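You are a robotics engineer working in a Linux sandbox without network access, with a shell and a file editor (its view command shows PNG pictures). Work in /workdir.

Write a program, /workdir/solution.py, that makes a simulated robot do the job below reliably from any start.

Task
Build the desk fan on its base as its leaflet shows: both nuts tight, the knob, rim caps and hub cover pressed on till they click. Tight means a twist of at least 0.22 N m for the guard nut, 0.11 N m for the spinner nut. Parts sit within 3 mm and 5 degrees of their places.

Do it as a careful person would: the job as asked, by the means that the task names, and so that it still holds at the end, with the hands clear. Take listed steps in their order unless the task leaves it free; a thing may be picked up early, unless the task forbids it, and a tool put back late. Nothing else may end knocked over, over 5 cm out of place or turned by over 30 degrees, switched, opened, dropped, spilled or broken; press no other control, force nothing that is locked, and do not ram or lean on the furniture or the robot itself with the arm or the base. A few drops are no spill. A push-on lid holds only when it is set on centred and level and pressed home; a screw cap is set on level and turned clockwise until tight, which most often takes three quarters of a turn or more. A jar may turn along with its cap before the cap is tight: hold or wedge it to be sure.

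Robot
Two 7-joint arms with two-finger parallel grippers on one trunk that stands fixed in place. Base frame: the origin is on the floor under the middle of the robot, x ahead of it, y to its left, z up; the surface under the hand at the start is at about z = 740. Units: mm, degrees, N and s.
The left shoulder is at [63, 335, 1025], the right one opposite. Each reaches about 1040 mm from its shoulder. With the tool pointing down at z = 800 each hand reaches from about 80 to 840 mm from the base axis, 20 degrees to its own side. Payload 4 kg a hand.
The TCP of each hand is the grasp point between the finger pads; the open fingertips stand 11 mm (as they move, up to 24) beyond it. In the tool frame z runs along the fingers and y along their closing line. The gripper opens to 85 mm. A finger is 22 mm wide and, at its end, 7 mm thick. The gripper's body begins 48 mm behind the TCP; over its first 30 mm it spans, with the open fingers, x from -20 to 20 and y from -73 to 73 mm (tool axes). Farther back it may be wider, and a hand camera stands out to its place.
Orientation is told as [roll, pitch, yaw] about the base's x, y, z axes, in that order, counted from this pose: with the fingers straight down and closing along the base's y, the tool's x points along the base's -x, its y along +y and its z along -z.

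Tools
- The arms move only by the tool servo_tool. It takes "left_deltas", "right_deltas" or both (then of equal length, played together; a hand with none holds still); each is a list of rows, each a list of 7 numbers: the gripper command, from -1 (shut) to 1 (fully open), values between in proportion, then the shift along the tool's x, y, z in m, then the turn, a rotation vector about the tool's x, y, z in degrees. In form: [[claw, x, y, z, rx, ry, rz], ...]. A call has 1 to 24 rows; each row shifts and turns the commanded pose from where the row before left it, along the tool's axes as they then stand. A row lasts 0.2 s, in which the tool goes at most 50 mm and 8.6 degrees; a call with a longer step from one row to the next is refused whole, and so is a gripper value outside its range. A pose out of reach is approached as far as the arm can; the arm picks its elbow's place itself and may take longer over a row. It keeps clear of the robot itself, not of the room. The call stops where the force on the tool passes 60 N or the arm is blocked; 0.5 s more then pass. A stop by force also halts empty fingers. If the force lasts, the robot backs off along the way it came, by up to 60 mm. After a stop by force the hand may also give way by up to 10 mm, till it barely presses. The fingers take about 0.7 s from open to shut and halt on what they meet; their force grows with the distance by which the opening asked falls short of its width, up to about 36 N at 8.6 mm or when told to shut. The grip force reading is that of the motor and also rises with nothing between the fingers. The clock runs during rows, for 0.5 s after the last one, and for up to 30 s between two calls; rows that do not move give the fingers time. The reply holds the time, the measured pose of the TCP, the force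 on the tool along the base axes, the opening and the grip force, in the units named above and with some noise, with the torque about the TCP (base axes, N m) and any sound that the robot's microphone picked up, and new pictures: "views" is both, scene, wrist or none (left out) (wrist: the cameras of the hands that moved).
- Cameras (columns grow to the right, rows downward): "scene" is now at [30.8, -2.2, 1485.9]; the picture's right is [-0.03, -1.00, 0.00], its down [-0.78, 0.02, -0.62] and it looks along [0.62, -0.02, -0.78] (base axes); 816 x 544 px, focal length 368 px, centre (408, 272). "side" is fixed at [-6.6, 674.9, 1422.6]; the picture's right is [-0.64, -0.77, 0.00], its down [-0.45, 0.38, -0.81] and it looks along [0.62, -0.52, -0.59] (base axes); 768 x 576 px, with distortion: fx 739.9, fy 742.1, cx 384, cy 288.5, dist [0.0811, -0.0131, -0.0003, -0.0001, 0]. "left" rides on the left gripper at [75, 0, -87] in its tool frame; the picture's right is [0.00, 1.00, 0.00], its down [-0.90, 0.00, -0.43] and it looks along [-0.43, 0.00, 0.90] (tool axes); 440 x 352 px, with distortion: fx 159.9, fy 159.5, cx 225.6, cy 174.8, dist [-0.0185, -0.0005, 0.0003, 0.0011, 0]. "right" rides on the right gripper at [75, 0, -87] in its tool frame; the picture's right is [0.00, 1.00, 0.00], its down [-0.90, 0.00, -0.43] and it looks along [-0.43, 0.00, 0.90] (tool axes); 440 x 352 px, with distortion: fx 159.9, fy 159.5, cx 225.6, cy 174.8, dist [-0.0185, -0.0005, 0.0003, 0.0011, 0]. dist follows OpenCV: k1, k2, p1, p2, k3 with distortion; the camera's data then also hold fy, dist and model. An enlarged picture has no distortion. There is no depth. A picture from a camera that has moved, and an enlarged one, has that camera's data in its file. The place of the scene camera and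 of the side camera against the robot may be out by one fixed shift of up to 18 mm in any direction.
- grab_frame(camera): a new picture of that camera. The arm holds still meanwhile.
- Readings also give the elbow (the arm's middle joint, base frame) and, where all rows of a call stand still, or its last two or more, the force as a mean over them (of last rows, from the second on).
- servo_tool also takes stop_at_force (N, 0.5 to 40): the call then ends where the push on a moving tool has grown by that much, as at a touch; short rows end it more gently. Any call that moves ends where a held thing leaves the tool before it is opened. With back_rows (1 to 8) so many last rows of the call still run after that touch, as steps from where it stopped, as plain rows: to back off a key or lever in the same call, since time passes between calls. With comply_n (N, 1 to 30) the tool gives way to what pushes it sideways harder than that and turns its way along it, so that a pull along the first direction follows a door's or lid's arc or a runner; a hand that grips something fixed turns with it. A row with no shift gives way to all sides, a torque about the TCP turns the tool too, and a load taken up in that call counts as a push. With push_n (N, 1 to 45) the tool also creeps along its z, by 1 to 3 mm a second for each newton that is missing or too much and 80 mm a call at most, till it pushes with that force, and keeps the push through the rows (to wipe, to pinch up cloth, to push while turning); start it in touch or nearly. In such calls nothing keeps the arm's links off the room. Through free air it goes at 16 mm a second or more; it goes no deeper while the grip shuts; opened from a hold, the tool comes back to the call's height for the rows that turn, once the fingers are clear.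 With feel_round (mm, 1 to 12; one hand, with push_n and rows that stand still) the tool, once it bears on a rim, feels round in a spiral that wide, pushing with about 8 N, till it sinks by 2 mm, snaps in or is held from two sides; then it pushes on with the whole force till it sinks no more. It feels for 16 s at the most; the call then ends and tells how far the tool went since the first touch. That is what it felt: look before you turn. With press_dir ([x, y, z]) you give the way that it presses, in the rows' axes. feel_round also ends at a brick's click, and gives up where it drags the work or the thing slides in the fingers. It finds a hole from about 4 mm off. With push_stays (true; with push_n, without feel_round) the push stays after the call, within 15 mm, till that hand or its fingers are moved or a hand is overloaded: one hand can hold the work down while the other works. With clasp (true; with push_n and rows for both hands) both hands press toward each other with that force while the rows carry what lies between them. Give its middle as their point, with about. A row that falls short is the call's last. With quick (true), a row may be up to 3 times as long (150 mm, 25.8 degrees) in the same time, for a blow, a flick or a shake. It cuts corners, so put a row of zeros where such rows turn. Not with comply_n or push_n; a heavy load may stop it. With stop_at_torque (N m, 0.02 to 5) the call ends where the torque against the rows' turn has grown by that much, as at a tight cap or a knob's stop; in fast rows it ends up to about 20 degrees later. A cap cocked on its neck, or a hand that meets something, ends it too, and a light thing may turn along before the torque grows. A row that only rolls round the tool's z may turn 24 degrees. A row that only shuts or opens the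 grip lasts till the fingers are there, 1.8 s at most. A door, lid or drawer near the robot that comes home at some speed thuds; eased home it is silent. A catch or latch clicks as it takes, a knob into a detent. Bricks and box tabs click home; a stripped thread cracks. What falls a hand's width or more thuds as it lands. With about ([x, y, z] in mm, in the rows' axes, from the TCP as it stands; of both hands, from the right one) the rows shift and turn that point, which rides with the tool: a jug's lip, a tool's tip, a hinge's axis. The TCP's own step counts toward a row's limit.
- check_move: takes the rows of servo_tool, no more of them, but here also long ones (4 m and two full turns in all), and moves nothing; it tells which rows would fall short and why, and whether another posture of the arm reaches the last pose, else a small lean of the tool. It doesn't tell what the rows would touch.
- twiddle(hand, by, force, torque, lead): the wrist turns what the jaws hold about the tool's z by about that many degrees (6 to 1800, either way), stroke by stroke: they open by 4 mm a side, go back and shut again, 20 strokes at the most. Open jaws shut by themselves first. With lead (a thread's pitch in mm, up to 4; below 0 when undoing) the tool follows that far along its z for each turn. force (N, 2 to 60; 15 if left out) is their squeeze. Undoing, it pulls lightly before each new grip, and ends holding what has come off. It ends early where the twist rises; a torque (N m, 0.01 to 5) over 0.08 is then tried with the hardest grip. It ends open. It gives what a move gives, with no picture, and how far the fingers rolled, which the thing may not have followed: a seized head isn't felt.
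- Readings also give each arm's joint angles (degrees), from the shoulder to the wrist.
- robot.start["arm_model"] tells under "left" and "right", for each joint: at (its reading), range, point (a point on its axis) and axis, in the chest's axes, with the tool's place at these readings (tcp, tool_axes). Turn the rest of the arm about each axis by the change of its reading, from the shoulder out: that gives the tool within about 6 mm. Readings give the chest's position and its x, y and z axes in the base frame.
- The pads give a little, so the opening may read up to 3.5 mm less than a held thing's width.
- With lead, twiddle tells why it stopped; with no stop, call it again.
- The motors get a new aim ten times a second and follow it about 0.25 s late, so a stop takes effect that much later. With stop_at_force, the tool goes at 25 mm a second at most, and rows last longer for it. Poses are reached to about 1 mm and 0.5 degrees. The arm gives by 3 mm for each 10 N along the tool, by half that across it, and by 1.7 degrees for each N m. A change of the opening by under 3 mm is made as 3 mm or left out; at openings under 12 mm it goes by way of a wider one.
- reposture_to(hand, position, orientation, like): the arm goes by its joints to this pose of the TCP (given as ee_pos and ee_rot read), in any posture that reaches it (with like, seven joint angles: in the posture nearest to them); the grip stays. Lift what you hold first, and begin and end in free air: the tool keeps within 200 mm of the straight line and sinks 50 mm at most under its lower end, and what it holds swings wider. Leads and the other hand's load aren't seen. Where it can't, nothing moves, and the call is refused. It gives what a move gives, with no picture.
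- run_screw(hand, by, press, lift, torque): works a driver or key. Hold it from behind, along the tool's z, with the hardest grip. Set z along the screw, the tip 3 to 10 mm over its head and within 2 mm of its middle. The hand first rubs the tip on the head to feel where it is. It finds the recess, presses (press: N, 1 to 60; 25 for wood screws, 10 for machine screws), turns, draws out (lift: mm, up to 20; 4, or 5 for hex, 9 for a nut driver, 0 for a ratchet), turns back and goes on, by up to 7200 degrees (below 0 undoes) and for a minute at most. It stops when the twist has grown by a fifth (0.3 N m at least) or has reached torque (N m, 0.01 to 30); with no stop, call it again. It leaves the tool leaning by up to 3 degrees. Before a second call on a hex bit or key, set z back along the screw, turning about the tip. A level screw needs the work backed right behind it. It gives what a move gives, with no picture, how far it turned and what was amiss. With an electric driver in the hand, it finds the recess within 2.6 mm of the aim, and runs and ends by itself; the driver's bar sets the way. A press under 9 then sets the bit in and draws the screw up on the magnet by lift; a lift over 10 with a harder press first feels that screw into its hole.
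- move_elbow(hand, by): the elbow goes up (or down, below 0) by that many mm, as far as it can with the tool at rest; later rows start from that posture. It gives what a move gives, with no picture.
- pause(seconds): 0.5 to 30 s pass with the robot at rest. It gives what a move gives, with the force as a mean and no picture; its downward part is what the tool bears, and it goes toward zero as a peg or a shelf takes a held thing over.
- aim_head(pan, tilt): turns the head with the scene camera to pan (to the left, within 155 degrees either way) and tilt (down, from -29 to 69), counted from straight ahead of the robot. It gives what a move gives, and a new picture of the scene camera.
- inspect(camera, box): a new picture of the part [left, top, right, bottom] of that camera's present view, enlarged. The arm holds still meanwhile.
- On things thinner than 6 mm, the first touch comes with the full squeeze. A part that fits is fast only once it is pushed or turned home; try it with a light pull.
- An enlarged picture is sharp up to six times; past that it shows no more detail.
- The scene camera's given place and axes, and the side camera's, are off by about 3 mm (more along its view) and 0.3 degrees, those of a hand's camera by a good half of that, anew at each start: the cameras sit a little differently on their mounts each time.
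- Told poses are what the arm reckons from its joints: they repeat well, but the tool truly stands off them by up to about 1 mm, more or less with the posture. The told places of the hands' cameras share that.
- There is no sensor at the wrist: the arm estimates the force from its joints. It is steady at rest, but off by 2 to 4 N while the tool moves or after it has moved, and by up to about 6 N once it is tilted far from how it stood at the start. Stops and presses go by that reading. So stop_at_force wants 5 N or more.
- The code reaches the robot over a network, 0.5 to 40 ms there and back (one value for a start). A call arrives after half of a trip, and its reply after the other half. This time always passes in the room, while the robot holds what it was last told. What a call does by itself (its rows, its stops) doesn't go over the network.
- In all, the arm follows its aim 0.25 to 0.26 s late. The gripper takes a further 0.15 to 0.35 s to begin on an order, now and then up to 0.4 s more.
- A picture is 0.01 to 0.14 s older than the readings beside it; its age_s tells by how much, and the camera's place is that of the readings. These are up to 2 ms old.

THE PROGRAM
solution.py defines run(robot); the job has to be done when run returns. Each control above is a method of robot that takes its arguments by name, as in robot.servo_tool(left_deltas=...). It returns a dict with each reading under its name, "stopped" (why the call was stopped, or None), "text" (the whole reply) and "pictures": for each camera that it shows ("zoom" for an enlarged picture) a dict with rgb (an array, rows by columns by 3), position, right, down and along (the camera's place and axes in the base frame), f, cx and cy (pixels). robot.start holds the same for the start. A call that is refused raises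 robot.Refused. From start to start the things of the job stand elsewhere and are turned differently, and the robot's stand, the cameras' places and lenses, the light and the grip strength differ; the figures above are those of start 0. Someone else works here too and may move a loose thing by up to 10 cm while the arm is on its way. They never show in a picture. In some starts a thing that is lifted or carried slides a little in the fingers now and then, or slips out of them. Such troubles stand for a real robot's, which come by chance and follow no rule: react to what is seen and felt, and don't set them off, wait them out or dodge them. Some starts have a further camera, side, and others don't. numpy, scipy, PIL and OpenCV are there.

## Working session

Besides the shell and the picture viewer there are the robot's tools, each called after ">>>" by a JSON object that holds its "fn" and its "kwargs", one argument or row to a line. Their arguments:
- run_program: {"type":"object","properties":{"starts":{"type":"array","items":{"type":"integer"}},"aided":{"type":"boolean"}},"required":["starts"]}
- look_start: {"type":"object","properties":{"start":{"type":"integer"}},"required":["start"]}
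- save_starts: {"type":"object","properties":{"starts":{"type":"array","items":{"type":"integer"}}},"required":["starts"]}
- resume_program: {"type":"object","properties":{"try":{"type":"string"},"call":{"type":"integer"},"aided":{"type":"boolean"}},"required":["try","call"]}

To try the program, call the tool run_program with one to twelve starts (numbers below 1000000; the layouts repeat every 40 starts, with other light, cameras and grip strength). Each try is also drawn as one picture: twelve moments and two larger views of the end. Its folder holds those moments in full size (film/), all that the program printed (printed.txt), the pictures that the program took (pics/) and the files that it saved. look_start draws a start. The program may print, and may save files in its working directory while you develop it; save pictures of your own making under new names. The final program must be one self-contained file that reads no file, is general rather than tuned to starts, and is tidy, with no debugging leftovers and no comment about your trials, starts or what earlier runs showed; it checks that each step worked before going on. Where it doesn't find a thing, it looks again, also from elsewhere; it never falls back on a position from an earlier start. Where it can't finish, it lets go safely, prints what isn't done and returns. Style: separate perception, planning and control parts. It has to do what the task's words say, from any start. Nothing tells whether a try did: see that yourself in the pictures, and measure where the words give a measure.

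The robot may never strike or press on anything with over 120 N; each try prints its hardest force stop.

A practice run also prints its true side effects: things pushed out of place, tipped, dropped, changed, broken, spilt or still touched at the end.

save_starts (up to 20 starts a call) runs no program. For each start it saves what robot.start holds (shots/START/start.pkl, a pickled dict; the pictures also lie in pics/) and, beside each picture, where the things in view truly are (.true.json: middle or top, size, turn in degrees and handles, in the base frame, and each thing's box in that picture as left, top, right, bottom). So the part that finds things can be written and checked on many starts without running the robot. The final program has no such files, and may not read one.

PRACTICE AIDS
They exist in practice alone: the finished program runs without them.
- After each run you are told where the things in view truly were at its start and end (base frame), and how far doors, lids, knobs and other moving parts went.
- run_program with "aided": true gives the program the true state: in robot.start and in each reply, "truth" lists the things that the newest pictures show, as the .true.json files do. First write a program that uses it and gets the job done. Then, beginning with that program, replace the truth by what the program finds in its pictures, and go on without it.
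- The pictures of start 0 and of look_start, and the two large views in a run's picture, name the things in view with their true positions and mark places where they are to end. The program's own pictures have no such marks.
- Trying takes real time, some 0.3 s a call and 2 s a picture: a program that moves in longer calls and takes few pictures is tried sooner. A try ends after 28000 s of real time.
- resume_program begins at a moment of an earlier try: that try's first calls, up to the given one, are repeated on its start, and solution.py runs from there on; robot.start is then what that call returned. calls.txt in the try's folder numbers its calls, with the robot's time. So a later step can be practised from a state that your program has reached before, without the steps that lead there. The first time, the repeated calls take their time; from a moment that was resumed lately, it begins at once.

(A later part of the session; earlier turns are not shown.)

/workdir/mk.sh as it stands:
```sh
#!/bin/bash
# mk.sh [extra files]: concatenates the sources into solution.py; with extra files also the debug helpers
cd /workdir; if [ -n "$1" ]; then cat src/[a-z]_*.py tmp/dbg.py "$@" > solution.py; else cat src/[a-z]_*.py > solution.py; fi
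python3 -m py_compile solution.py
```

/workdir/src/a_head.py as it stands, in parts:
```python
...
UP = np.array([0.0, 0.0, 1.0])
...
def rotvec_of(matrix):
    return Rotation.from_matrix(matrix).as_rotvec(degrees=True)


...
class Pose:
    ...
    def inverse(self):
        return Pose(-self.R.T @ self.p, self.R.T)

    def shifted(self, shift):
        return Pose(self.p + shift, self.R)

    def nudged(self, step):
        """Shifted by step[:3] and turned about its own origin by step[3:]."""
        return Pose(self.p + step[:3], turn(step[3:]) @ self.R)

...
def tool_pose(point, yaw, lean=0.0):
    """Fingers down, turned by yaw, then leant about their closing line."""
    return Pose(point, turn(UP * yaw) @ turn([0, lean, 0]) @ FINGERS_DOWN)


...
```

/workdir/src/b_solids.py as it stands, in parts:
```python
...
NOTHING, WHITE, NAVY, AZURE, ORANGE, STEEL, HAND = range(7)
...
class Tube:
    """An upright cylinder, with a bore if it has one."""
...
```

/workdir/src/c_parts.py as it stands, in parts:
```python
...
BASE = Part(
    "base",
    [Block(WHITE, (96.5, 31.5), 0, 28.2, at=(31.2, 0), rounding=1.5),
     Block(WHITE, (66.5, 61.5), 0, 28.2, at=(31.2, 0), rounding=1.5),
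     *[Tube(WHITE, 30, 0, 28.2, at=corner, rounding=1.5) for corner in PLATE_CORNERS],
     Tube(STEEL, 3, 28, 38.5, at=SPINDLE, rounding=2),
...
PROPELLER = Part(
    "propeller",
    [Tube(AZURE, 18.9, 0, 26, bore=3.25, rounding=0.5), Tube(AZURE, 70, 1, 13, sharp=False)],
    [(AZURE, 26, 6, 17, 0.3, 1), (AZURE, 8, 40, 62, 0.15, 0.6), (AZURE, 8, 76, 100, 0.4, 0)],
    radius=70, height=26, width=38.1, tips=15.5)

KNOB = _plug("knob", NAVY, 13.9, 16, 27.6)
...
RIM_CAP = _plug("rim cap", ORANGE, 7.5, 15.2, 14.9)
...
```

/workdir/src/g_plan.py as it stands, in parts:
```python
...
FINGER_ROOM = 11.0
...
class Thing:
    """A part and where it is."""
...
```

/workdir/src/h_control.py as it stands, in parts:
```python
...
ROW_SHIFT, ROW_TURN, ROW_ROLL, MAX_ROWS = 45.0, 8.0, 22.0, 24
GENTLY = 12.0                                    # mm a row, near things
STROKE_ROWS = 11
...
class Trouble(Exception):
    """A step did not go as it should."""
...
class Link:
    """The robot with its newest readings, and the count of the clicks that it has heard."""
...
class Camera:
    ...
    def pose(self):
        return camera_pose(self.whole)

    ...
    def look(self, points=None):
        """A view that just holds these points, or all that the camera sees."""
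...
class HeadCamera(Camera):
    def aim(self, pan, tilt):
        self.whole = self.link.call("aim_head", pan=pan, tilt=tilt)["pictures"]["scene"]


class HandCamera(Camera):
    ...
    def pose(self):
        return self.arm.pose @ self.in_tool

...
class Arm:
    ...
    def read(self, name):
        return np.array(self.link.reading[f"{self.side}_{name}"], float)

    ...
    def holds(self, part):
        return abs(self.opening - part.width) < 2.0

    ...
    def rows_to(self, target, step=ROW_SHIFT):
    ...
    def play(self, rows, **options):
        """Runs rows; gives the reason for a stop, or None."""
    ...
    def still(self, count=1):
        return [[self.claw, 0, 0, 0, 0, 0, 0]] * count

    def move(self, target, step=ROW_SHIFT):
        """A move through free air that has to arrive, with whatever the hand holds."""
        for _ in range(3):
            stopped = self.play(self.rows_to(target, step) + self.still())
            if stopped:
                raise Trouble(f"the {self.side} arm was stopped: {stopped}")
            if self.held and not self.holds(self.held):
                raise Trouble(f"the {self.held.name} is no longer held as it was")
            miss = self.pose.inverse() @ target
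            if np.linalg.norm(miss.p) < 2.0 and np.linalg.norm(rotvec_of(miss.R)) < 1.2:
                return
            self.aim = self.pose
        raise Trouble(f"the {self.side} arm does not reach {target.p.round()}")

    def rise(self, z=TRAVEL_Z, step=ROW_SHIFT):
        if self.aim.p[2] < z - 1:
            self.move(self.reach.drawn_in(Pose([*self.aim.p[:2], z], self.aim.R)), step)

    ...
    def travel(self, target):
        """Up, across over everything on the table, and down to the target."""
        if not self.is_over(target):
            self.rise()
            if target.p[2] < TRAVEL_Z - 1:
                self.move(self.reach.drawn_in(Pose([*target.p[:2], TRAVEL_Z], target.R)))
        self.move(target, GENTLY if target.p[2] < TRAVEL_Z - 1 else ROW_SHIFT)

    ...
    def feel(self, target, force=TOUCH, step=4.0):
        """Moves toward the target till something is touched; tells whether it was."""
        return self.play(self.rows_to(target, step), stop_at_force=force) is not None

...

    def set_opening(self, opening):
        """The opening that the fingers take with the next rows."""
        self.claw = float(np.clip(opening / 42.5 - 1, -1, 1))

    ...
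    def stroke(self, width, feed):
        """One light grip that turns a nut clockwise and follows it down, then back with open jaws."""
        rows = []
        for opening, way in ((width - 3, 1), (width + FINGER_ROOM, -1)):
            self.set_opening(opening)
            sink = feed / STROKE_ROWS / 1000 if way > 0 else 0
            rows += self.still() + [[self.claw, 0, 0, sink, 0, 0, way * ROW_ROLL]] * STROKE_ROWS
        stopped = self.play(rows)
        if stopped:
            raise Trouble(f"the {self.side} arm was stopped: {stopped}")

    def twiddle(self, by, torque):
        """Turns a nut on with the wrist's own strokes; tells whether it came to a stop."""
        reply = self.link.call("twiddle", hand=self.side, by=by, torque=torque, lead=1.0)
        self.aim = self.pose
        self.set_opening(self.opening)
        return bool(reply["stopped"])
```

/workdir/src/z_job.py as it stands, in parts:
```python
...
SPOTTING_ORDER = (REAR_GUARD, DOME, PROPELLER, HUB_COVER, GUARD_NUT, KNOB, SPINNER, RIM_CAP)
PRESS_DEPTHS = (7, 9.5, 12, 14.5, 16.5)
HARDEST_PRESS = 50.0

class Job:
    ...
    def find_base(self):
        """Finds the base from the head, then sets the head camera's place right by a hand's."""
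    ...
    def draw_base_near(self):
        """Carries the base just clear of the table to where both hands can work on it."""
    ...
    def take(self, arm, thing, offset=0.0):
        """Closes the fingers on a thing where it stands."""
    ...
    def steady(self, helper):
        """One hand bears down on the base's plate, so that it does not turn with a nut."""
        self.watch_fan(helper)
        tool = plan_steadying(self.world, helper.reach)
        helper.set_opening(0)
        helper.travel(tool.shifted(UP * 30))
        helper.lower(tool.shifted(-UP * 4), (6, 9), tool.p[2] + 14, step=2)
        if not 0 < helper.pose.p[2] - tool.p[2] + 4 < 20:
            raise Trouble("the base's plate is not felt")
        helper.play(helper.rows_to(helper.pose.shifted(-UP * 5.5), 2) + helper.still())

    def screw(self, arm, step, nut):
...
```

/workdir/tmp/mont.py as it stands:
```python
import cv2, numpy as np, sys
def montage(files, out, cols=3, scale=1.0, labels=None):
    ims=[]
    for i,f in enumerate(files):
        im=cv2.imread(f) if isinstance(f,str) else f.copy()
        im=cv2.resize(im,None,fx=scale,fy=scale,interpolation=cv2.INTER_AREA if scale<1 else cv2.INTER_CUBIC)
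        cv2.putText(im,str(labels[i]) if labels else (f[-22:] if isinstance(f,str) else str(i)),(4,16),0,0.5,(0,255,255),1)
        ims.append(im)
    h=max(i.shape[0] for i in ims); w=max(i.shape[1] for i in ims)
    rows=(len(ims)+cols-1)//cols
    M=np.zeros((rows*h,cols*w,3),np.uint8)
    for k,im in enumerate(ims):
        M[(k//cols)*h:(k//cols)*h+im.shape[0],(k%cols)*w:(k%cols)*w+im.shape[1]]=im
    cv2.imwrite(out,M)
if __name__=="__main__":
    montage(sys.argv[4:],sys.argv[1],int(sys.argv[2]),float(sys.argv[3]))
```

View /workdir/tmp/m.png

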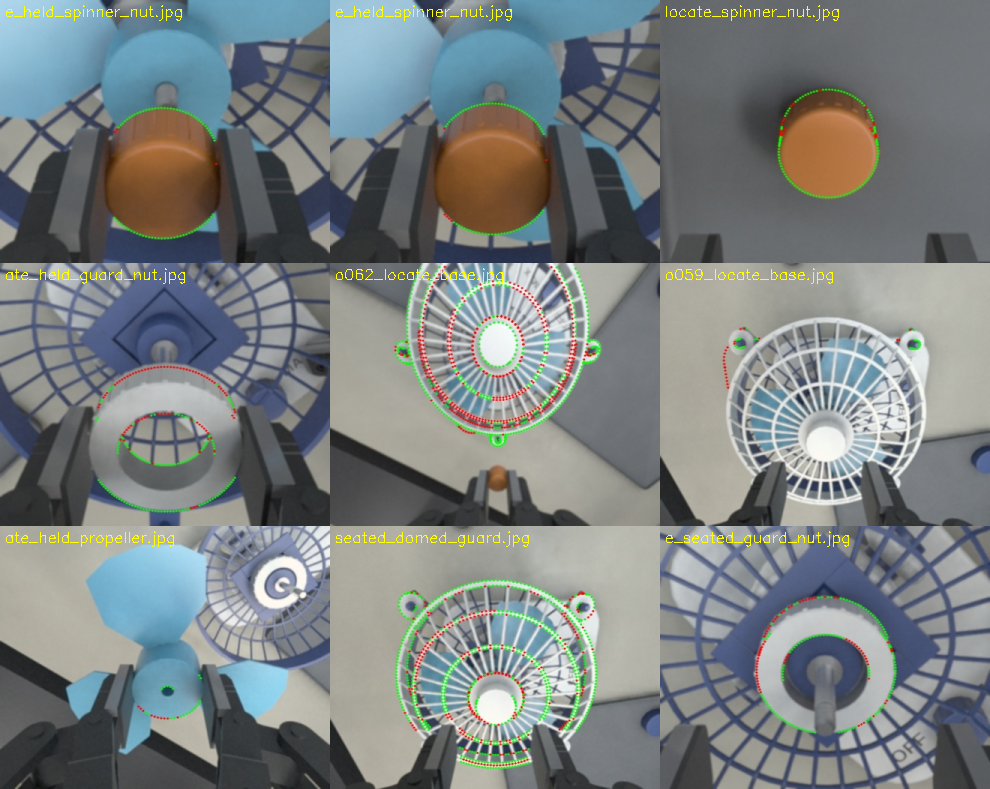

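```bash
cd /workdir; ls runs/020_start0/pics | sed -n 1,8p; grep -l . runs/020_start0/pics/*.json | wc -l; cd runs/020_start2; grep -n "locate_base\|seated_domed\|held_domed" printed.txt | tail -32 | cut -c1-150; python3 ../../tmp/mont.py ../../tmp/m.png 2 1.6 ../020_start0/o062* ../020_start0/o060* o104* o105*
```

```text
000_left.json
000_left.png
000_right.json
000_right.png
000_scene.json
000_scene.png
000_side.json
000_side.png
89
168:[ 675.1 #274]    o058_locate_base [453.    4.6 739.8] yaw 132.0 tilt 0.0 s 0.90 moved [0.2 0.  0. ] err [ 0.7 -0.9 -0.2] yaw -92.0 cpu 0.2
175:[ 708.6 #288]    o060_locate_base [452.8   4.6 739.8] yaw 131.9 tilt 0.0 s 0.91 moved [-0.1 -0.  -0. ] err [ 0.5 -1.  -0.2] yaw -92.1 cpu 0.3
177:[ 710.5 #290]    o062_locate_base [452.7   4.7 739.8] yaw 131.9 tilt 0.0 s 0.81 moved [-0.1  0.1  0. ] err [ 0.4 -0.8 -0.2] yaw -92.1 cpu 0.2
180:[ 717.5 #296]    o063_locate_base [445.7   4.2 739.8] yaw 131.9 tilt 0.0 s 0.35 moved [-7.  -0.5  0. ] err [-6.6 -1.3 -0.2] yaw -92.1 cpu 0.2
181:[ 717.5 #297]    o064_locate_base [452.6   5.  739.8] yaw 131.9 tilt 0.0 s 0.89 moved [-0.1  0.3  0. ] err [ 0.3 -0.5 -0.2] yaw -92.1 cpu 0.2
195:[ 839.9 #314]    o066_locate_base [448.7   0.2 739.8] yaw 131.9 tilt 0.0 s 0.46 moved [-4.  -4.9 -0. ] err [-4.6 -6.4 -0.2] yaw -92.1 cpu 0.2
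196:[ 839.9 #315]    o067_locate_base [453.6   5.7 739.8] yaw 131.8 tilt 0.0 s 0.88 moved [ 1.   0.6 -0. ] err [ 0.3 -0.9 -0.2] yaw -92.2 cpu 0.2
207:[ 868.2 #331]    o070_locate_base [454.2   5.3 739.8] yaw 131.9 tilt 0.0 s 0.88 moved [ 0.6 -0.3  0. ] err [ 0.9 -1.2 -0.2] yaw -92.1 cpu 0.3
208:[ 868.2 #332]    o071_locate_held_domed_guard [344.4  80.2 925.8] yaw 42.2 tilt 0.1 s 0.80 moved [ 0.  -1.2  0. ] err [ 0.4 -0.8  0.8] yaw 0.2 cpu
211:[ 879.0 #339]    o072_locate_base [454.1   5.5 739.8] yaw 131.9 tilt 0.0 s 0.61 moved [-0.1  0.2 -0. ] err [ 0.8 -1.  -0.2] yaw -92.1 cpu 0.3
212:[ 879.0 #339]    o073_locate_seated_domed_guard [454.6   5.5 876.8] yaw 132.3 tilt 0.2 s 0.63 moved [ 0.4 -0.   0.6] err [ 0.6 -0.5  0.8] yaw 0.3 
220:[ 903.2 #351]    o075_locate_base [453.9   5.4 739.8] yaw 131.8 tilt 0.0 s 0.59 moved [-0.2 -0.  -0. ] err [ 0.6 -1.1 -0.2] yaw -92.2 cpu 0.4
222:[ 905.2 #353]    o077_locate_base [454.2   5.5 739.8] yaw 131.8 tilt 0.0 s 0.78 moved [0.3 0.  0. ] err [ 0.9 -1.  -0.2] yaw -92.2 cpu 0.2
232:[ 922.7 #366]    o078_locate_base [454.3   5.5 739.8] yaw 131.9 tilt 0.0 s 0.76 moved [ 0.1 -0.   0. ] err [ 1.  -1.1 -0.2] yaw -92.1 cpu 0.2
240:[ 942.6 #377]    o081_locate_base [453.9   5.6 739.8] yaw 131.7 tilt 0.0 s 0.73 moved [-0.4  0.1 -0. ] err [ 0.6 -1.  -0.2] yaw -92.3 cpu 0.4
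242:[ 944.8 #379]    o083_locate_base [453.9   5.5 739.8] yaw 131.7 tilt 0.0 s 0.49 moved [-0.  -0.1 -0. ] err [ 0.6 -1.  -0.2] yaw -92.3 cpu 0.3
243:[ 946.3 #381]    o084_locate_base [454.1   5.9 739.8] yaw 131.7 tilt 0.0 s 0.68 moved [ 0.2  0.3 -0. ] err [ 0.8 -0.7 -0.2] yaw -92.3 cpu 0.4
245:[ 948.4 #383]    o086_locate_base [453.9   5.4 739.8] yaw 131.7 tilt 0.0 s 0.52 moved [-0.2 -0.5  0. ] err [ 0.6 -1.2 -0.2] yaw -92.3 cpu 0.3
254:[ 966.1 #396]    o087_locate_base [454.1   5.3 739.8] yaw 131.7 tilt 0.0 s 0.61 moved [ 0.2 -0.1 -0. ] err [ 0.8 -1.2 -0.2] yaw -92.3 cpu 0.3
262:[ 986.5 #407]    o090_locate_base [454.1   6.  739.8] yaw 131.7 tilt 0.0 s 0.74 moved [ 0.   0.7 -0. ] err [ 0.8 -0.5 -0.2] yaw -92.3 cpu 0.5
264:[ 988.7 #409]    o092_locate_base [454.1   6.  739.8] yaw 131.7 tilt 0.1 s 0.52 moved [ 0. -0. -0.] err [ 0.8 -0.6 -0.2] yaw -92.3 cpu 0.3
274:[1009.5 #424]    o093_locate_base [454.    5.6 739.8] yaw 131.7 tilt 0.1 s 0.54 moved [-0.1 -0.4 -0. ] err [ 0.7 -0.9 -0.2] yaw -92.3 cpu 0.3
282:[1031.0 #435]    o096_locate_base [453.8   5.5 739.8] yaw 131.9 tilt 0.1 s 0.64 moved [-0.2 -0.1 -0. ] err [ 0.5 -1.  -0.2] yaw -92.1 cpu 0.4
284:[1033.1 #437]    o098_locate_base [453.7   5.2 739.8] yaw 131.9 tilt 0.1 s 0.82 moved [-0.1 -0.3  0. ] err [ 0.4 -1.4 -0.2] yaw -92.1 cpu 0.2
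294:[1050.7 #450]    o099_locate_base [453.9   5.4 739.8] yaw 131.9 tilt 0.1 s 0.80 moved [0.2 0.2 0. ] err [ 0.2 -0.7 -0.2] yaw -91.1 cpu 0.2
304:[1078.0 #464]    o102_locate_base [454.1   5.5 739.8] yaw 131.9 tilt 0.1 s 0.61 moved [0.2 0.1 0. ] err [ 0.4 -0.7 -0.2] yaw -91.1 cpu 0.4
306:[1079.6 #466]    o104_locate_base [454.2   5.3 739.8] yaw 131.9 tilt 0.1 s 0.46 moved [ 0.1 -0.1  0. ] err [ 0.5 -0.8 -0.2] yaw -91.1 cpu 0.3
307:[1081.1 #468]    o105_locate_base [454.    5.6 739.8] yaw 131.9 tilt 0.1 s 0.64 moved [-0.   0.1  0. ] err [ 0.4 -0.6 -0.2] yaw -91.1 cpu 0.4
309:[1082.8 #470]    o107_locate_base [453.9   5.5 739.9] yaw 131.9 tilt 0.1 s 0.48 moved [-0.1 -0.1  0. ] err [ 0.3 -0.6 -0.1] yaw -91.1 cpu 0.3
310:[1084.2 #472]    o108_locate_base [454.3   5.3 739.8] yaw 131.9 tilt 0.1 s 0.60 moved [ 0.2 -0.3  0. ] err [ 0.6 -0.9 -0.2] yaw -91.1 cpu 0.4
312:[1085.9 #474]    o110_locate_base [453.9   5.5 739.9] yaw 131.9 tilt 0.1 s 0.55 moved [-0.3  0.3  0. ] err [ 0.3 -0.6 -0.1] yaw -91.1 cpu 0.3
320:[1102.9 #486]    o111_locate_base [453.7   5.4 739.9] yaw 131.9 tilt 0.1 s 0.62 moved [-0.2 -0.2  0.1] err [ 0.  -0.8 -0.1] yaw -91.1 cpu 0.3
```

View /workdir/tmp/m.png

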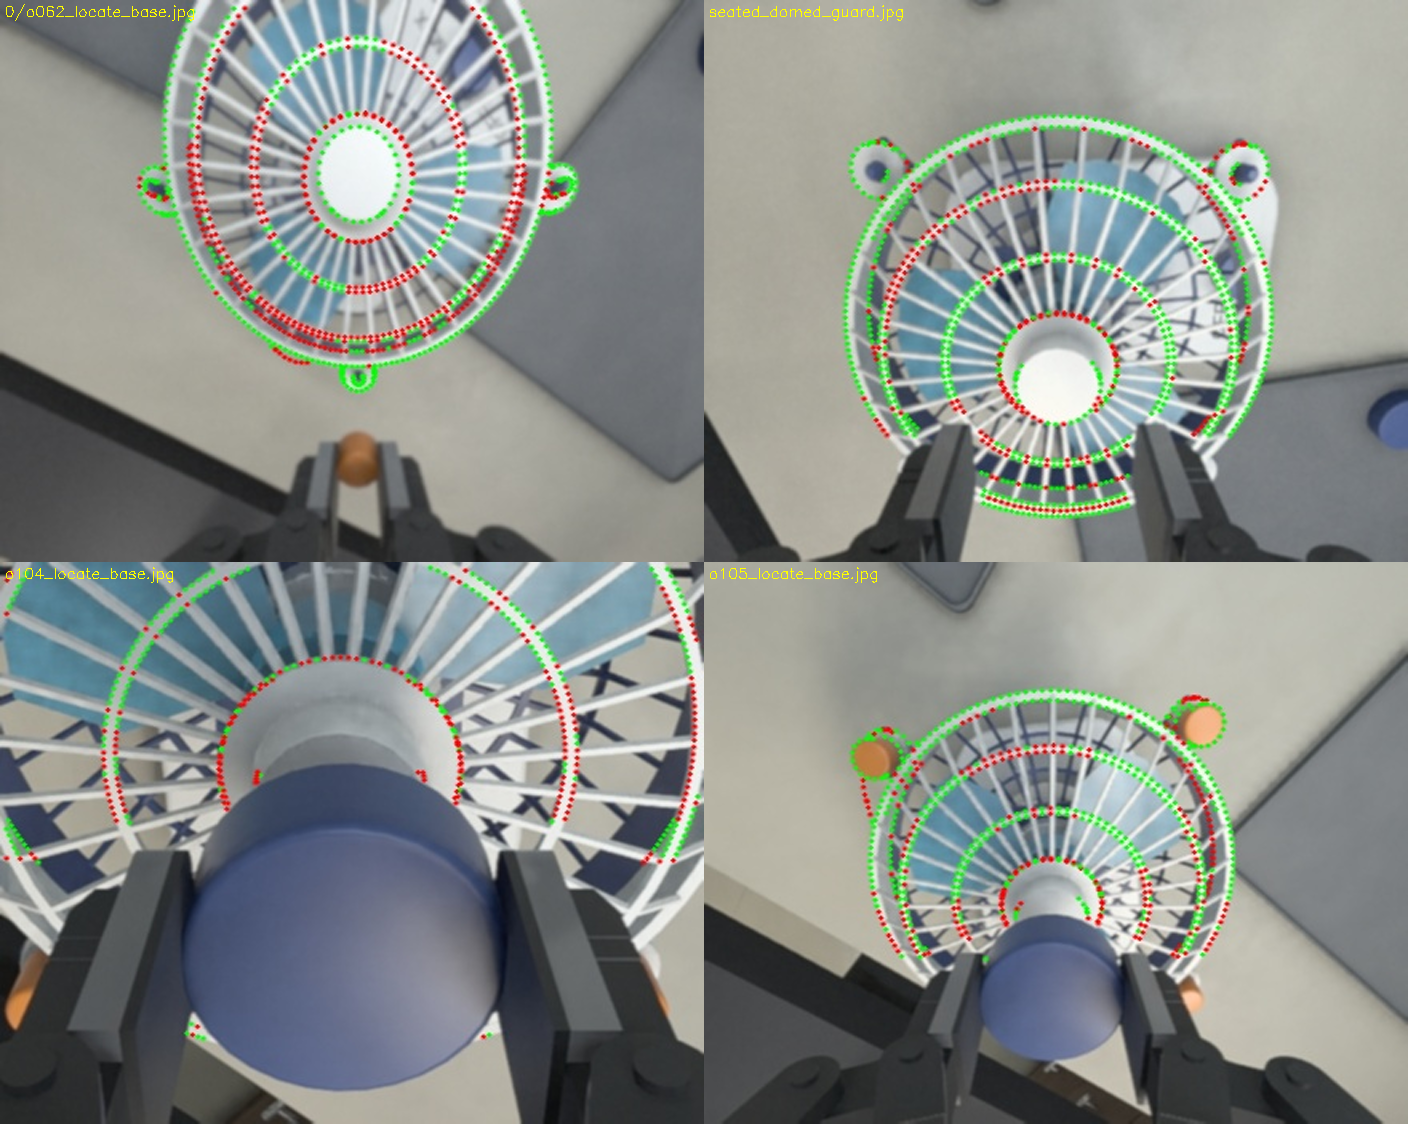

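```bash
cd /workdir; grep -v "o0[0-9][0-9]_locate_base\|o1[0-9][0-9]_locate_base\|move repeated\|stopped: touch" runs/020_start2/printed.txt | sed -n 1,175p | cut -c1-175 | awk 'NR<12 || NR>28' | grep -v "stroke" | head -125
```

```text
[  13.8 #9]    loose [('pegged guard', [688.0, 236.0]), ('domed guard', [686.0, -362.0]), ('propeller', [478.0, -184.0]), ('hub cover', [552.0, -394.0]), ('guard nut', [742.0,
[  13.8 #9]    head mount [-5.  9.  2.]
[  13.8 #9] draw_base_near
[  13.8 #9] take left base
[  30.8 #14]    lowered left touch False at [-0.3  0.3  0.5] F [ 0.4 -1.4  0.5] foot 
[  31.9 #15]    gripped [708.9  22.1 870.6] [ -2.    3.4 123.3] w 28.0 wrist -29 grasp [ -5.8   0.  130.5]
[  37.6 #19]    servo_tool left stopped: stopped in row 7 (left hand): the held thing left the tool; the commanded pose is now the measured one | heard: None | p [647.2  19.4 
Trouble: the left arm was stopped: stopped in row 7 (left hand): the held thing left the tool; the commanded pose is now the measured one.
[  37.6 #19] free_hands
[  47.6 #23] survey
[  48.7 #27]    loose [('pegged guard', [690.0, 236.0]), ('domed guard', [686.0, -362.0]), ('propeller', [478.0, -184.0]), ('hub cover', [552.0, -394.0]), ('guard nut', [742.0
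[ 168.1 #96]    push left [ 0.7 -1.1 17.2] p [343.7  20.8 808.8]
[ 169.4 #97]    push left [-0.2  0.3 22.3] p [343.8  20.8 808.8]
[ 170.7 #98]    push left [-0.9  1.1 26.7] p [343.8  20.8 808.7]
[ 172.1 #99]    servo_tool left stopped: None | heard: snap | p [343.5  21.  807.5] F [-0.8  1.8 32. ] w 0.0
[ 172.1 #99]    push left [-0.8  1.8 32. ] p [343.5  21.  807.5]
[ 175.9 #103]    o018_locate_seated_knob [344.   20.8 768. ] yaw 172.8 tilt 0.0 s 0.84 moved [ 0.1  0.  -0.3] err [-0.  -1.2 -0. ] cpu 0.0
Fitted the knob.
[ 175.9 #103] take left pegged guard 
[ 184.5 #108]    o019_locate_pegged_guard [691.2 234.3 744. ] yaw 0.0 tilt 0.0 s 0.94 moved [ 1.2 -1.7  0. ] err [ 0.2 -0.7  0. ] yaw 0.0 cpu 0.7
[ 189.5 #110]    lowered left touch False at [-0.2 -0.5 -0.9] F [ 0.2 -0.3  1.6] foot 
[ 190.7 #111]    gripped [691.  313.3 788.9] [  0.1  -0.1 179.9] w 4.9 wrist 3 grasp [ 0.4 78.9 45. ]
[ 192.4 #112] put_on left pegged guard
[ 196.9 #116]    o021_locate_held_pegged_guard [ 402.1 -116.1  938.8] yaw -7.5 tilt 0.3 s 0.94 moved [ 0.2 -0.1  0. ] err [ 0.1 -1.1  0.8] yaw -0.5 cpu 0.2
[ 207.9 #120]    lowered left touch True at [ 0.6 -1.5  5. ] F [ 0.  -2.4  2.5] foot [449.1   5.8 102.7]
[ 213.6 #124]    o023_locate_seated_pegged_guard [448.1   7.8 839.8] yaw 173.1 tilt 0.0 s 0.94 moved [ 0.   0.1 -0.4] err [ 0.1 -1.2 -0.2] yaw 0.1 cpu 0.3
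Fitted the pegged guard.
[ 213.6 #124] steady right
[ 235.3 #132]    lowered right touch True at [0.4 0.6 7.4] F [0.1 1.1 0.7] foot 
[ 236.7 #133]    push right [-0.9 -0.7 12.1] p [341.8 -38.6 787.1]
[ 236.7 #133] take left guard nut 
[ 243.8 #136]    o025_locate_guard_nut [746.  374.8 744. ] yaw -1.3 tilt 0.0 s 0.93 moved [4.  0.8 0. ] err [-0.  -0.2  0. ] cpu 0.0
[ 249.1 #138]    lowered left touch False at [-0.8 -0.5 -1.3] F [ 0.3 -1.9  2.5] foot 
[ 250.7 #139]    gripped [745.6 374.4 767.4] [  0.1  -0.1 178.6] w 45.8 wrist -12 grasp [ 0.4 -0.  23.4]
[ 252.7 #140] put_on left guard nut
[ 260.3 #146]    o027_locate_held_guard_nut [449.7   7.7 918.8] yaw 145.7 tilt 0.1 s 0.84 moved [ 0.6 -0.9  0. ] err [ 0.7 -0.3 -0.2] cpu 0.0
[ 267.0 #148]    lowered left touch True at [-0.   0.1  3.3] F [ 1.4 -3.4  2.5] foot [448.4   7.9 110.3]
[ 271.6 #152]    o030_locate_seated_guard_nut [448.5   7.8 850.6] yaw 172.7 tilt 0.0 s 0.86 moved [-0.  -0.   6.4] err [ 0.5 -0.2  0.6] cpu 0.1
[ 271.6 #152] screw left guard nut 
[ 280.2 #155]    lowered left touch False at [ 1.2  0.5 -0.7] F [ 1.6 -1.3 -0.4] foot 
[ 403.0 #164]    twiddle left stopped: the twist at the wrist rose to the torque asked for | heard: None | p [443.7  16.1 865.7] F [-0.8 -2.1  1. ] w 66.5 380.0 7
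[ 411.1 #165]    twiddle left stopped: None | heard: None | p [443.9  15.3 866.3] F [ 1.3 -2.2 -0.1] w 67.5 60.0 1
Trouble: the guard nut does not come tight.
[ 413.8 #167] free_hands
[ 436.8 #172] survey
[ 437.9 #175]    loose [('domed guard', [686.0, -362.0]), ('propeller', [478.0, -184.0]), ('hub cover', [552.0, -396.0]), ('spinner nut', [672.0, 376.0]), ('rim cap', [556.0, 
[ 444.8 #179]    o034_locate_seated_guard_nut [445.2  13.7 844.8] yaw 167.6 tilt 0.0 s 0.77 moved [0.  0.  0.6] err [ 0.2 -0.3  0.8] cpu 0.1
[ 444.8 #179] steady right
[ 464.9 #186]    servo_tool right stopped: stopped in row 13 (right hand): the force on the tool passed its limit at 63 N (the readings are from after the stop); the commanded
Trouble: the right arm was stopped: stopped in row 13 (right hand): the force on the tool passed its limit at 63 N (the readings are from after the stop); the commanded pose i
[ 464.9 #186] free_hands
[ 484.0 #191] survey
[ 485.0 #194]    loose [('domed guard', [686.0, -362.0]), ('propeller', [478.0, -184.0]), ('hub cover', [552.0, -394.0]), ('spinner nut', [672.0, 376.0]), ('rim cap', [556.0, 
[ 491.9 #198]    o039_locate_seated_guard_nut [446.4  14.  844.8] yaw 164.8 tilt 0.0 s 0.79 moved [0.  0.  0.6] err [ 0.4 -1.   0.8] cpu 0.1
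[ 491.9 #198] steady right
[ 511.5 #205]    lowered right touch False at [ 0.9 -1.2  0.2] F [-0.1  1.7  0.8] foot 
[ 517.7 #209]    o042_locate_seated_guard_nut [446.1  14.  845. ] yaw 159.9 tilt 0.0 s 0.92 moved [-0.   0.   0.8] err [ 0.1 -1.   1. ] cpu 0.1
[ 517.7 #209] screw left guard nut 
[ 528.9 #213]    lowered left touch False at [ 0.5  0.2 -0.8] F [ 2.1 -2.   2. ] foot 
[ 554.4 #214]    twiddle left stopped: the twist at the wrist rose to the torque asked for | heard: None | p [448.6   8.5 870. ] F [0.8 0.3 1.9] w 68.2 116.0 3
[ 567.2 #215]    twiddle left stopped: the twist at the wrist rose to the torque asked for | heard: None | p [450.    4.5 871.3] F [ 0.4 -1.3  0.5] w 67.2 1.0 2
[ 571.0 #220]    o045_locate_seated_guard_nut [452.7   4.6 844.7] yaw 160.0 tilt 0.0 s 0.82 moved [0.  0.  0.5] err [-0.3 -0.4  0.7] cpu 0.1
Fitted the guard nut.
[ 577.1 #222] take right propeller 
[ 585.1 #226]    o046_locate_propeller [ 476.8 -188.1  740. ] yaw 0.2 tilt 0.0 s 0.73 moved [-1.2 -4.1 -0. ] err [-2.7 -1.4  7. ] cpu 0.0
[ 590.9 #229]    lowered right touch False at [-0.2  0.   0.7] F [-0.3  0.4  0.8] foot 
[ 592.9 #230]    gripped [ 476.5 -188.2  779.2] [  -0.1   -0.1 -159.6] w 36.8 wrist 56 grasp [ 0.4  0.  39.2]
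[ 594.9 #231] set_down right
[ 606.4 #235]    lowered right touch True at [ 0.1 -0.3  5.8] F [-0.7  0.8  0. ] foot [ 380.2 -200.4   -0.2]
[ 609.5 #237] take right propeller 
[ 610.7 #239]    o047_locate_propeller [ 383.4 -199.5  740. ] yaw -148.6 tilt 0.0 s 0.88 moved [ 3.4  0.5 -0. ] err [-0.  -0.7 -0. ] cpu 0.0
[ 615.5 #241]    lowered right touch False at [-0.7 -0.2  0.6] F [-0.8  0.9  1.2] foot 
[ 617.3 #242]    gripped [ 382.7 -199.7  779.4] [   0.3    0.  -158.5] w 37.4 wrist 64 grasp [ 0.7 -0.  39.4]
[ 619.3 #243] put_on right propeller
[ 622.5 #247]    o049_locate_held_propeller [493.6 -91.8 945.8] yaw -139.5 tilt 0.1 s 0.66 moved [ 0.4 -1.3 -0. ] err [ 0.1 -0.6  0.8] cpu 0.0
[ 630.3 #250]    lowered right touch False at [ 0.  -0.2  2.9] F [ 0.8 -1.4  5.7] foot [452.8   4.6 120.9]
[ 634.7 #254]    o051_locate_seated_propeller [453.    4.6 861.5] yaw 154.8 tilt 0.0 s 0.92 moved [-0.   0.   0.5] err [ 0.8 -1.3  0.5] cpu 0.0
Fitted the propeller.
[ 634.7 #254] steady right
[ 643.0 #258]    servo_tool right stopped: stopped in row 13 (right hand): the force on the tool passed its limit at 72 N (the readings are from after the stop); the commanded
Trouble: the right arm was stopped: stopped in row 13 (right hand): the force on the tool passed its limit at 72 N (the readings are from after the stop); the commanded pose i
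[ 643.0 #258] free_hands
[ 653.0 #261] survey
[ 654.1 #265]    loose [('domed guard', [686.0, -362.0]), ('hub cover', [552.0, -396.0]), ('spinner nut', [672.0, 376.0]), ('rim cap', [556.0, 170.0]), ('rim cap', [556.0, 220
[ 661.8 #269]    o057_locate_seated_spinner_nut [452.7   4.6 887.9] yaw 131.9 tilt 0.0 s 0.09 moved [0.  0.  0.9] err [-224.3 -371.4  143.9] cpu 0.1
[ 661.8 #269] steady right
[ 687.0 #277]    lowered right touch False at [2.1 0.5 2.1] F [-0.9 -0.4  1.2] foot 
[ 688.4 #278] take left spinner nut 
[ 695.7 #281]    o059_locate_spinner_nut [677.2 375.1 744. ] yaw 3.6 tilt 0.0 s 0.82 moved [ 5.2 -0.9  0. ] err [ 0.2 -0.9  0. ] cpu 0.0
[ 700.9 #283]    lowered left touch False at [-0.2 -0.2  0.3] F [ 2.5 -0.6  2.8] foot 
[ 702.3 #284]    gripped [677.  374.9 771.2] [   0.1   -0.1 -176.4] w 25.9 wrist 14 grasp [ 0.2 -0.  27.2]
[ 704.2 #285] put_on left spinner nut
[ 710.5 #290]    o061_locate_held_spinner_nut [453.    4.4 918.9] yaw 152.0 tilt 0.0 s 0.99 moved [-0.  -0.7  0. ] err [ 0.  -0.6 -0.1] cpu 0.0
[ 713.7 #292]    lowered left touch True at [ 0.6 -0.1  3.4] F [-0.5 -0.5  2.1] foot [453.3   4.6 153.4]
[ 717.5 #297]    o065_locate_seated_spinner_nut [452.6   5.  893.1] yaw 131.9 tilt 0.0 s 1.00 moved [ 0.  -0.   6.1] err [-0.4 -1.   0.1] cpu 0.1
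[ 717.5 #297] screw left spinner nut 
[ 725.9 #300]    lowered left touch False at [ 0.2  0.4 -0.6] F [ 1.5 -1.6  1.2] foot 
[ 823.8 #309]    twiddle left stopped: the twist at the wrist rose to the torque asked for | heard: None | p [453.9   6.4 911.1] F [-1.1 -2.8  0.2] w 38.8 203.0 3
[ 836.0 #310]    twiddle left stopped: the twist at the wrist rose to the torque asked for | heard: None | p [454.1   6.6 911.2] F [ 0.9 -1.3 -0.5] w 39.5 2.0 2
[ 839.9 #315]    o068_locate_seated_spinner_nut [453.6   5.6 887.1] yaw 131.8 tilt 0.0 s 1.00 moved [-0.  -0.   0.1] err [-0.4 -0.4  0.1] cpu 0.1
Fitted the spinner nut.
[ 844.5 #317] take right domed guard 
[ 855.1 #323]    o069_locate_domed_guard [ 685.9 -359.7  744. ] yaw -1.4 tilt 0.0 s 0.84 moved [-0.1  2.3  0. ] err [ 0.9 -0.7  0. ] yaw -0.4 cpu 0.6
[ 859.3 #325]    lowered right touch False at [-0.1  0.2 -0.6] F [-1.3  0.   0.4] foot 
[ 860.6 #326]    gripped [ 685.7 -359.5  803.4] [  0.    0.  178.9] w 30.1 wrist 25 grasp [ 0.2  0.  59.4]
[ 862.2 #327] put_on right domed guard
[ 868.2 #332]    o071_locate_held_domed_guard [344.4  80.2 925.8] yaw 42.2 tilt 0.1 s 0.80 moved [ 0.  -1.2  0. ] err [ 0.4 -0.8  0.8] yaw 0.2 cpu 0.2
[ 875.2 #335]    lowered right touch True at [0.4 0.2 2.9] F [-1.9 -1.3  1.1] foot [454.8   5.7 136.1]
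[ 879.0 #339]    o073_locate_seated_domed_guard [454.6   5.5 876.8] yaw 132.3 tilt 0.2 s 0.63 moved [ 0.4 -0.   0.6] err [ 0.6 -0.5  0.8] yaw 0.3 cpu 0.2
Fitted the domed guard.
[ 883.1 #340] take left rim cap 
[ 891.1 #344]    o074_locate_rim_cap [561.1 169.9 744. ] yaw 3.2 tilt 0.0 s 0.97 moved [ 5.1 -0.1 -0. ] err [ 0.1 -0.1 -0. ] cpu 0.0
[ 896.4 #346]    lowered left touch False at [ 0.4  0.2 -0.1] F [ 0.2 -1.4  2.3] foot 
[ 897.5 #347]    gripped [557.2 171.4 771.1] [ -0.1  -0.1 163.2] w 14.7 wrist -10 grasp [ 4.2  0.  27.1]
[ 899.4 #348] put_on left rim cap
[ 905.2 #353]    o076_locate_held_rim_cap [364.1  10.2 914.6] yaw 177.2 tilt 0.4 s 1.00 moved [-0.4 -0.3 -0. ] err [ 0.1 -0.8 -0.4] cpu 0.0
[ 909.0 #355]    lowered left touch True at [0.3 0.5 3.6] F [-1.1 -1.5  1.7] foot [364.5  10.3 143.6]
[ 911.7 #357] press left rim cap
[ 914.9 #359]    lowered left touch True at [0.4 0.4 5.6] F [ 0.9 -0.4  1.7] foot 
[ 916.4 #360]    push left [-1.2  0.6 14. ] p [364.9   9.8 921.7]
[ 917.7 #361]    push left [-1.8  1.1 17.7] p [365.1   9.6 921.6]
[ 919.1 #362]    servo_tool left stopped: None | heard: snap | p [364.8   9.7 920.6] F [-2.3  2.7 19.7] w 0.0
[ 919.1 #362]    push left [-2.3  2.7 19.7] p [364.8   9.7 920.6]
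[ 922.7 #366]    o079_locate_seated_rim_cap [364.5  10.  882.6] yaw 177.3 tilt 0.0 s 0.98 moved [-0.   0.2  0.4] err [ 0.5 -1.   0.6] cpu 0.0
Fitted the rim cap.
```

```bash
cd /workdir
python3 - <<'EOF'
p='/workdir/src/h_control.py'; s=open(p).read()
old=s[s.index("            miss = self.pose.inverse() @ target"):s.index("        raise Trouble(f\"the {self.side} arm does not reach")]
s=s.replace(old,"""            miss = np.r_[self.pose.p - target.p, rotvec_of(self.pose.R @ target.R.T)]
            arrived = np.linalg.norm(miss[:3]) < 1.6 and np.linalg.norm(miss[3:]) < 1.0
            self.aim = self.aim.nudged(miss * (0.4 if arrived else 0.9))
            if arrived:
                return
""")
s=s.replace('''        """A move through free air that has to arrive, with whatever the hand holds."""''','''        """A move through free air that has to arrive, with whatever the hand holds.

        Each arrival also draws the aim toward the reading, so that the two do not drift apart.
        """''')
old=s[s.index("        rows = []\n        for opening, way in"):s.index("        stopped = self.play(rows)\n")]
s=s.replace(old,"""        sinks = np.diff(np.round(np.linspace(0, feed, STROKE_ROWS + 1) / 1000, 4))
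        self.set_opening(width - 3)
        rows = self.still() + [[self.claw, 0, 0, sink, 0, 0, ROW_ROLL] for sink in sinks]
        self.set_opening(width + FINGER_ROOM)
        rows += self.still() + [[self.claw, 0, 0, 0, 0, 0, -ROW_ROLL]] * STROKE_ROWS
""")
s=s.replace('''    def set_opening(self, opening):''','''    def bear_down(self, force):
        """Pushes straight down, and keeps that up while the other hand works."""
        self.play(self.still(8), push_n=force, push_stays=True,
                  press_dir=[float(v) for v in -UP @ self.aim.R])
        self.aim = self.pose

    def set_opening(self, opening):''')
open(p,'w').write(s)

p='/workdir/src/c_parts.py'; s=open(p).read()
s=s.replace('''radius=70, height=26, width=38.1, tips=15.5)''','''radius=70, height=26, width=38.1, tips=15.5)
PROPELLER.cover[1] = Tube(NOTHING, 70, 1, 13)    # between its blades, anything may show''')
open(p,'w').write(s)

p='/workdir/src/z_job.py'; s=open(p).read()
s=s.replace("PRESS_DEPTHS = (7, 9.5, 12, 14.5, 16.5)\nHARDEST_PRESS = 50.0","PRESS_DEPTHS = range(8, 30, 3)\nHARDEST_PRESS = 48.0\nSTEADYING_PUSH = 15.0")
s=s.replace("        helper.play(helper.rows_to(helper.pose.shifted(-UP * 5.5), 2) + helper.still())\n","        helper.bear_down(STEADYING_PUSH)\n")
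open(p,'w').write(s)
EOF
cat > tmp/e22.py <<'EOF'


def run(robot):
    j=Job(robot); L,R=j.arms; w=j.world
    c=Link.call
    def call(self,tool,**kw):
        r=c(self,tool,**kw)
        if j.watch and tool!='inspect': print('      ',tool,'R force',R.read('wrist_force'),R.pose.p,[ (t['centre'],t['yaw']) for t in self.reading['truth'] if 'base' in t['name']])
        return r
    j.watch=False; Link.call=call
    j.find_base(); j.draw_base_near(); j.watch=True
    j.steady(R); print(j.link.reading['text'][-600:])
    th=[t for t in w.loose if t.part is RIM_CAP][0]
    L.travel(tool_pose(th.pose.p+[-35,0,60],180)); L.feel(L.aim.shifted(-UP*70)); L.rise()
    j.take(L,Thing(BASE,w.fan)); L.held=None
    for tq in (0.22,0.45,0.45):
        L.twiddle(60,tq); L.camera.look()
        j.link.call('pause',seconds=0.5)
    L.rise(step=GENTLY); R.rise(step=GENTLY)
EOF
./mk.sh tmp/trace.py tmp/e22.py
```

```text
(no output)
```

>>> {"fn": "run_program", "kwargs": {
  "starts": [0],
  "aided": true
}}

```text
start 0: the program ran to its end; ended at 144 s after 51 calls; force stops 0; side effects: none; picture: runs/024_start0/film.png
truly, at the start (base frame, mm): desk fan base middle [599.0, 59.0, 818.0], turned -82.0 degrees; pegged fan guard middle [623.0, 307.0, 770.0], turned -82.0 degrees; fan propeller middle [545.0, -171.0, 757.0], turned -91.0 degrees; domed fan guard middle [640.0, -323.0, 767.0], turned -91.0 degrees; guard nut middle [657.0, 453.0, 750.0], turned -82.0 degrees; spinner nut middle [587.0, 443.0, 751.0], turned -82.0 degrees; rim cap middle [480.0, 371.0, 751.0], turned -82.0 degrees; rim cap middle [487.0, 322.0, 751.0], turned -82.0 degrees; rim cap middle [495.0, 273.0, 751.0], turned -82.0 degrees; rim cap middle [502.0, 223.0, 751.0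], turned -82.0 degrees; hub cover middle [711.0, -127.0, 752.0], turned -105.0 degrees; fan speed knob middle [474.0, 429.0, 752.0], turned 113.0 degrees; fan nuts tray middle [587.0, 342.0, 745.0], turned -82.0 degrees; fan blade tray middle [599.0, -250.0, 745.0], turned -91.0 degrees; teal t-shirt middle [864.0, 193.0, 788.0], its own corners (two of the hem, then the upper outer ends) [[770.0, 184.0, 749.0], [874.0, 212.0, 746.0], [783.0, 64.0, 756.0], [795.0, 252.0, 745.0]], the middle of its top edge [974.0, 160.0, 749.0], 12% lying open; laundry tub middle [872.0, 170.0, 782.0], turned -90.0 degrees
truly, at the end (base frame, mm): desk fan base middle [479.0, 19.0, 818.0], turned -82.0 degrees; pegged fan guard middle [623.0, 307.0, 770.0], turned -82.0 degrees; fan propeller middle [545.0, -171.0, 757.0], turned -91.0 degrees; domed fan guard middle [640.0, -323.0, 767.0], turned -91.0 degrees; guard nut middle [657.0, 453.0, 750.0], turned -82.0 degrees; spinner nut middle [587.0, 443.0, 751.0], turned -82.0 degrees; rim cap middle [480.0, 371.0, 751.0], turned -82.0 degrees; rim cap middle [487.0, 322.0, 751.0], turned -82.0 degrees; rim cap middle [495.0, 273.0, 751.0], turned -82.0 degrees; rim cap middle [502.0, 223.0, 751.0], turned -82.0 degrees; hub cover middle [711.0, -127.0, 752.0], turned -105.0 degrees; fan speed knob middle [474.0, 429.0, 752.0], turned 113.0 degrees; fan blade tray middle [599.0, -250.0, 745.0], turned -91.0 degrees; fan nuts tray middle [587.0, 342.0, 745.0], turned -82.0 degrees; teal t-shirt middle [864.0, 193.0, 788.0], its own corners (two of the hem, then the upper outer ends) [[770.0, 184.0, 749.0], [874.0, 212.0, 746.0], [783.0, 64.0, 756.0], [795.0, 252.0, 745.0]], the middle of its top edge [974.0, 160.0, 749.0], 12%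 lying open; laundry tub middle [872.0, 170.0, 782.0], turned -90.0 degrees
    servo_tool R force [ 0.   0.  14.3] [413.9 -44.5 792.2] [([479.0, 19.0, 818.0], -82.0)]
       servo_tool R force [ 0.1  0.2 14.2] [413.9 -44.5 792.2] [([479.0, 19.0, 818.0], -82.0)]
[  81.3 #32] take left base
       servo_tool R force [ 0.   0.1 14.2] [413.9 -44.5 792.2] [([479.0, 19.0, 818.0], -82.0)]
       servo_tool R force [ 0.   0.  14.4] [413.9 -44.5 792.2] [([479.0, 19.0, 818.0], -82.0)]
       servo_tool R force [ 0.1  0.  14.2] [413.9 -44.5 792.2] [([479.0, 19.0, 818.0], -82.0)]
[  86.8 #35]    (move repeated) left [509.4  25.3 945. ] wrist -43
[  86.8 #36]    o005_locate_base [509.2  23.8 740. ] yaw -171.6 tilt 0.0 s 0.94 moved [-0.1 -1.5  0. ] err [-0.5  0.5  0. ] yaw 0.4 cpu 0.1
       servo_tool R force [ 0.1  0.1 14.2] [413.9 -44.5 792.2] [([479.0, 19.0, 818.0], -82.0)]
       servo_tool R force [ 0.1  0.  14.2] [413.9 -44.5 792.2] [([479.0, 19.0, 818.0], -82.0)]
[  92.4 #38]    lowered left touch False at [-0.1  0.5 -0.3] F [ 0.5 -0.8  3.4] foot 
       servo_tool R force [ 0.2  0.2 14.2] [413.9 -44.5 792.2] [([479.0, 19.0, 818.0], -82.0)]
[  93.5 #39]    gripped [510.1  24.1 869.1] [-0.3  0.3 98.6] w 27.9 wrist -42 grasp [ -0.5   0.  129.1]
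[ 104.7 #40]    twiddle left stopped: the twist at the wrist rose to the torque asked for | heard: None | p [510.2  24.1 869.5] F [0.5 0.3 1.6] w 42.5 1.0 2
       twiddle R force [ 0.1  0.2 14.5] [413.9 -44.5 792.2] [([479.0, 19.0, 818.0], -82.0)]
       pause R force [ 0.2  0.2 14.2] [413.9 -44.5 792.2] [([479.0, 19.0, 818.0], -82.0)]
[ 118.0 #43]    twiddle left stopped: the twist at the wrist rose to the torque asked for | heard: None | p [510.  24. 870.] F [ 0.3 -1.1  1.1] w 43.1 1.0 2
       twiddle R force [ 0.2  0.2 14.3] [413.9 -44.5 792.2] [([479.0, 19.0, 818.0], -82.0)]
       pause R force [ 0.1  0.1 14.3] [413.9 -44.5 792.2] [([479.0, 19.0, 818.0], -82.0)]
[ 134.9 #46]    twiddle left stopped: None | heard: None | p [513.9  26.1 870.7] F [1.  0.  0.6] w 42.5 60.0 3
       twiddle R force [ 0.2  0.  14.3] [414.  -44.4 792.2] [([479.0, 19.0, 818.0], -82.0)]
       pause R force [ 0.1 -0.1 14.3] [414.  -44.4 792.2] [([479.0, 19.0, 818.0], -82.0)]
       servo_tool R force [ 0.1  0.  14.4] [414.  -44.4 792.2] [([479.0, 19.0, 818.0], -82.0)]
       servo_tool R force [2.1 0.6 1.4] [416.1 -44.2 979.3] [([479.0, 19.0, 818.0], -82.0)]
       servo_tool R force [1.2 1.2 0.7] [414.  -44.4 984.1] [([479.0, 19.0, 818.0], -82.0)]
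[ 143.8 #51]    (move repeated) right [413.9 -44.6 985. ] wrist 141
```

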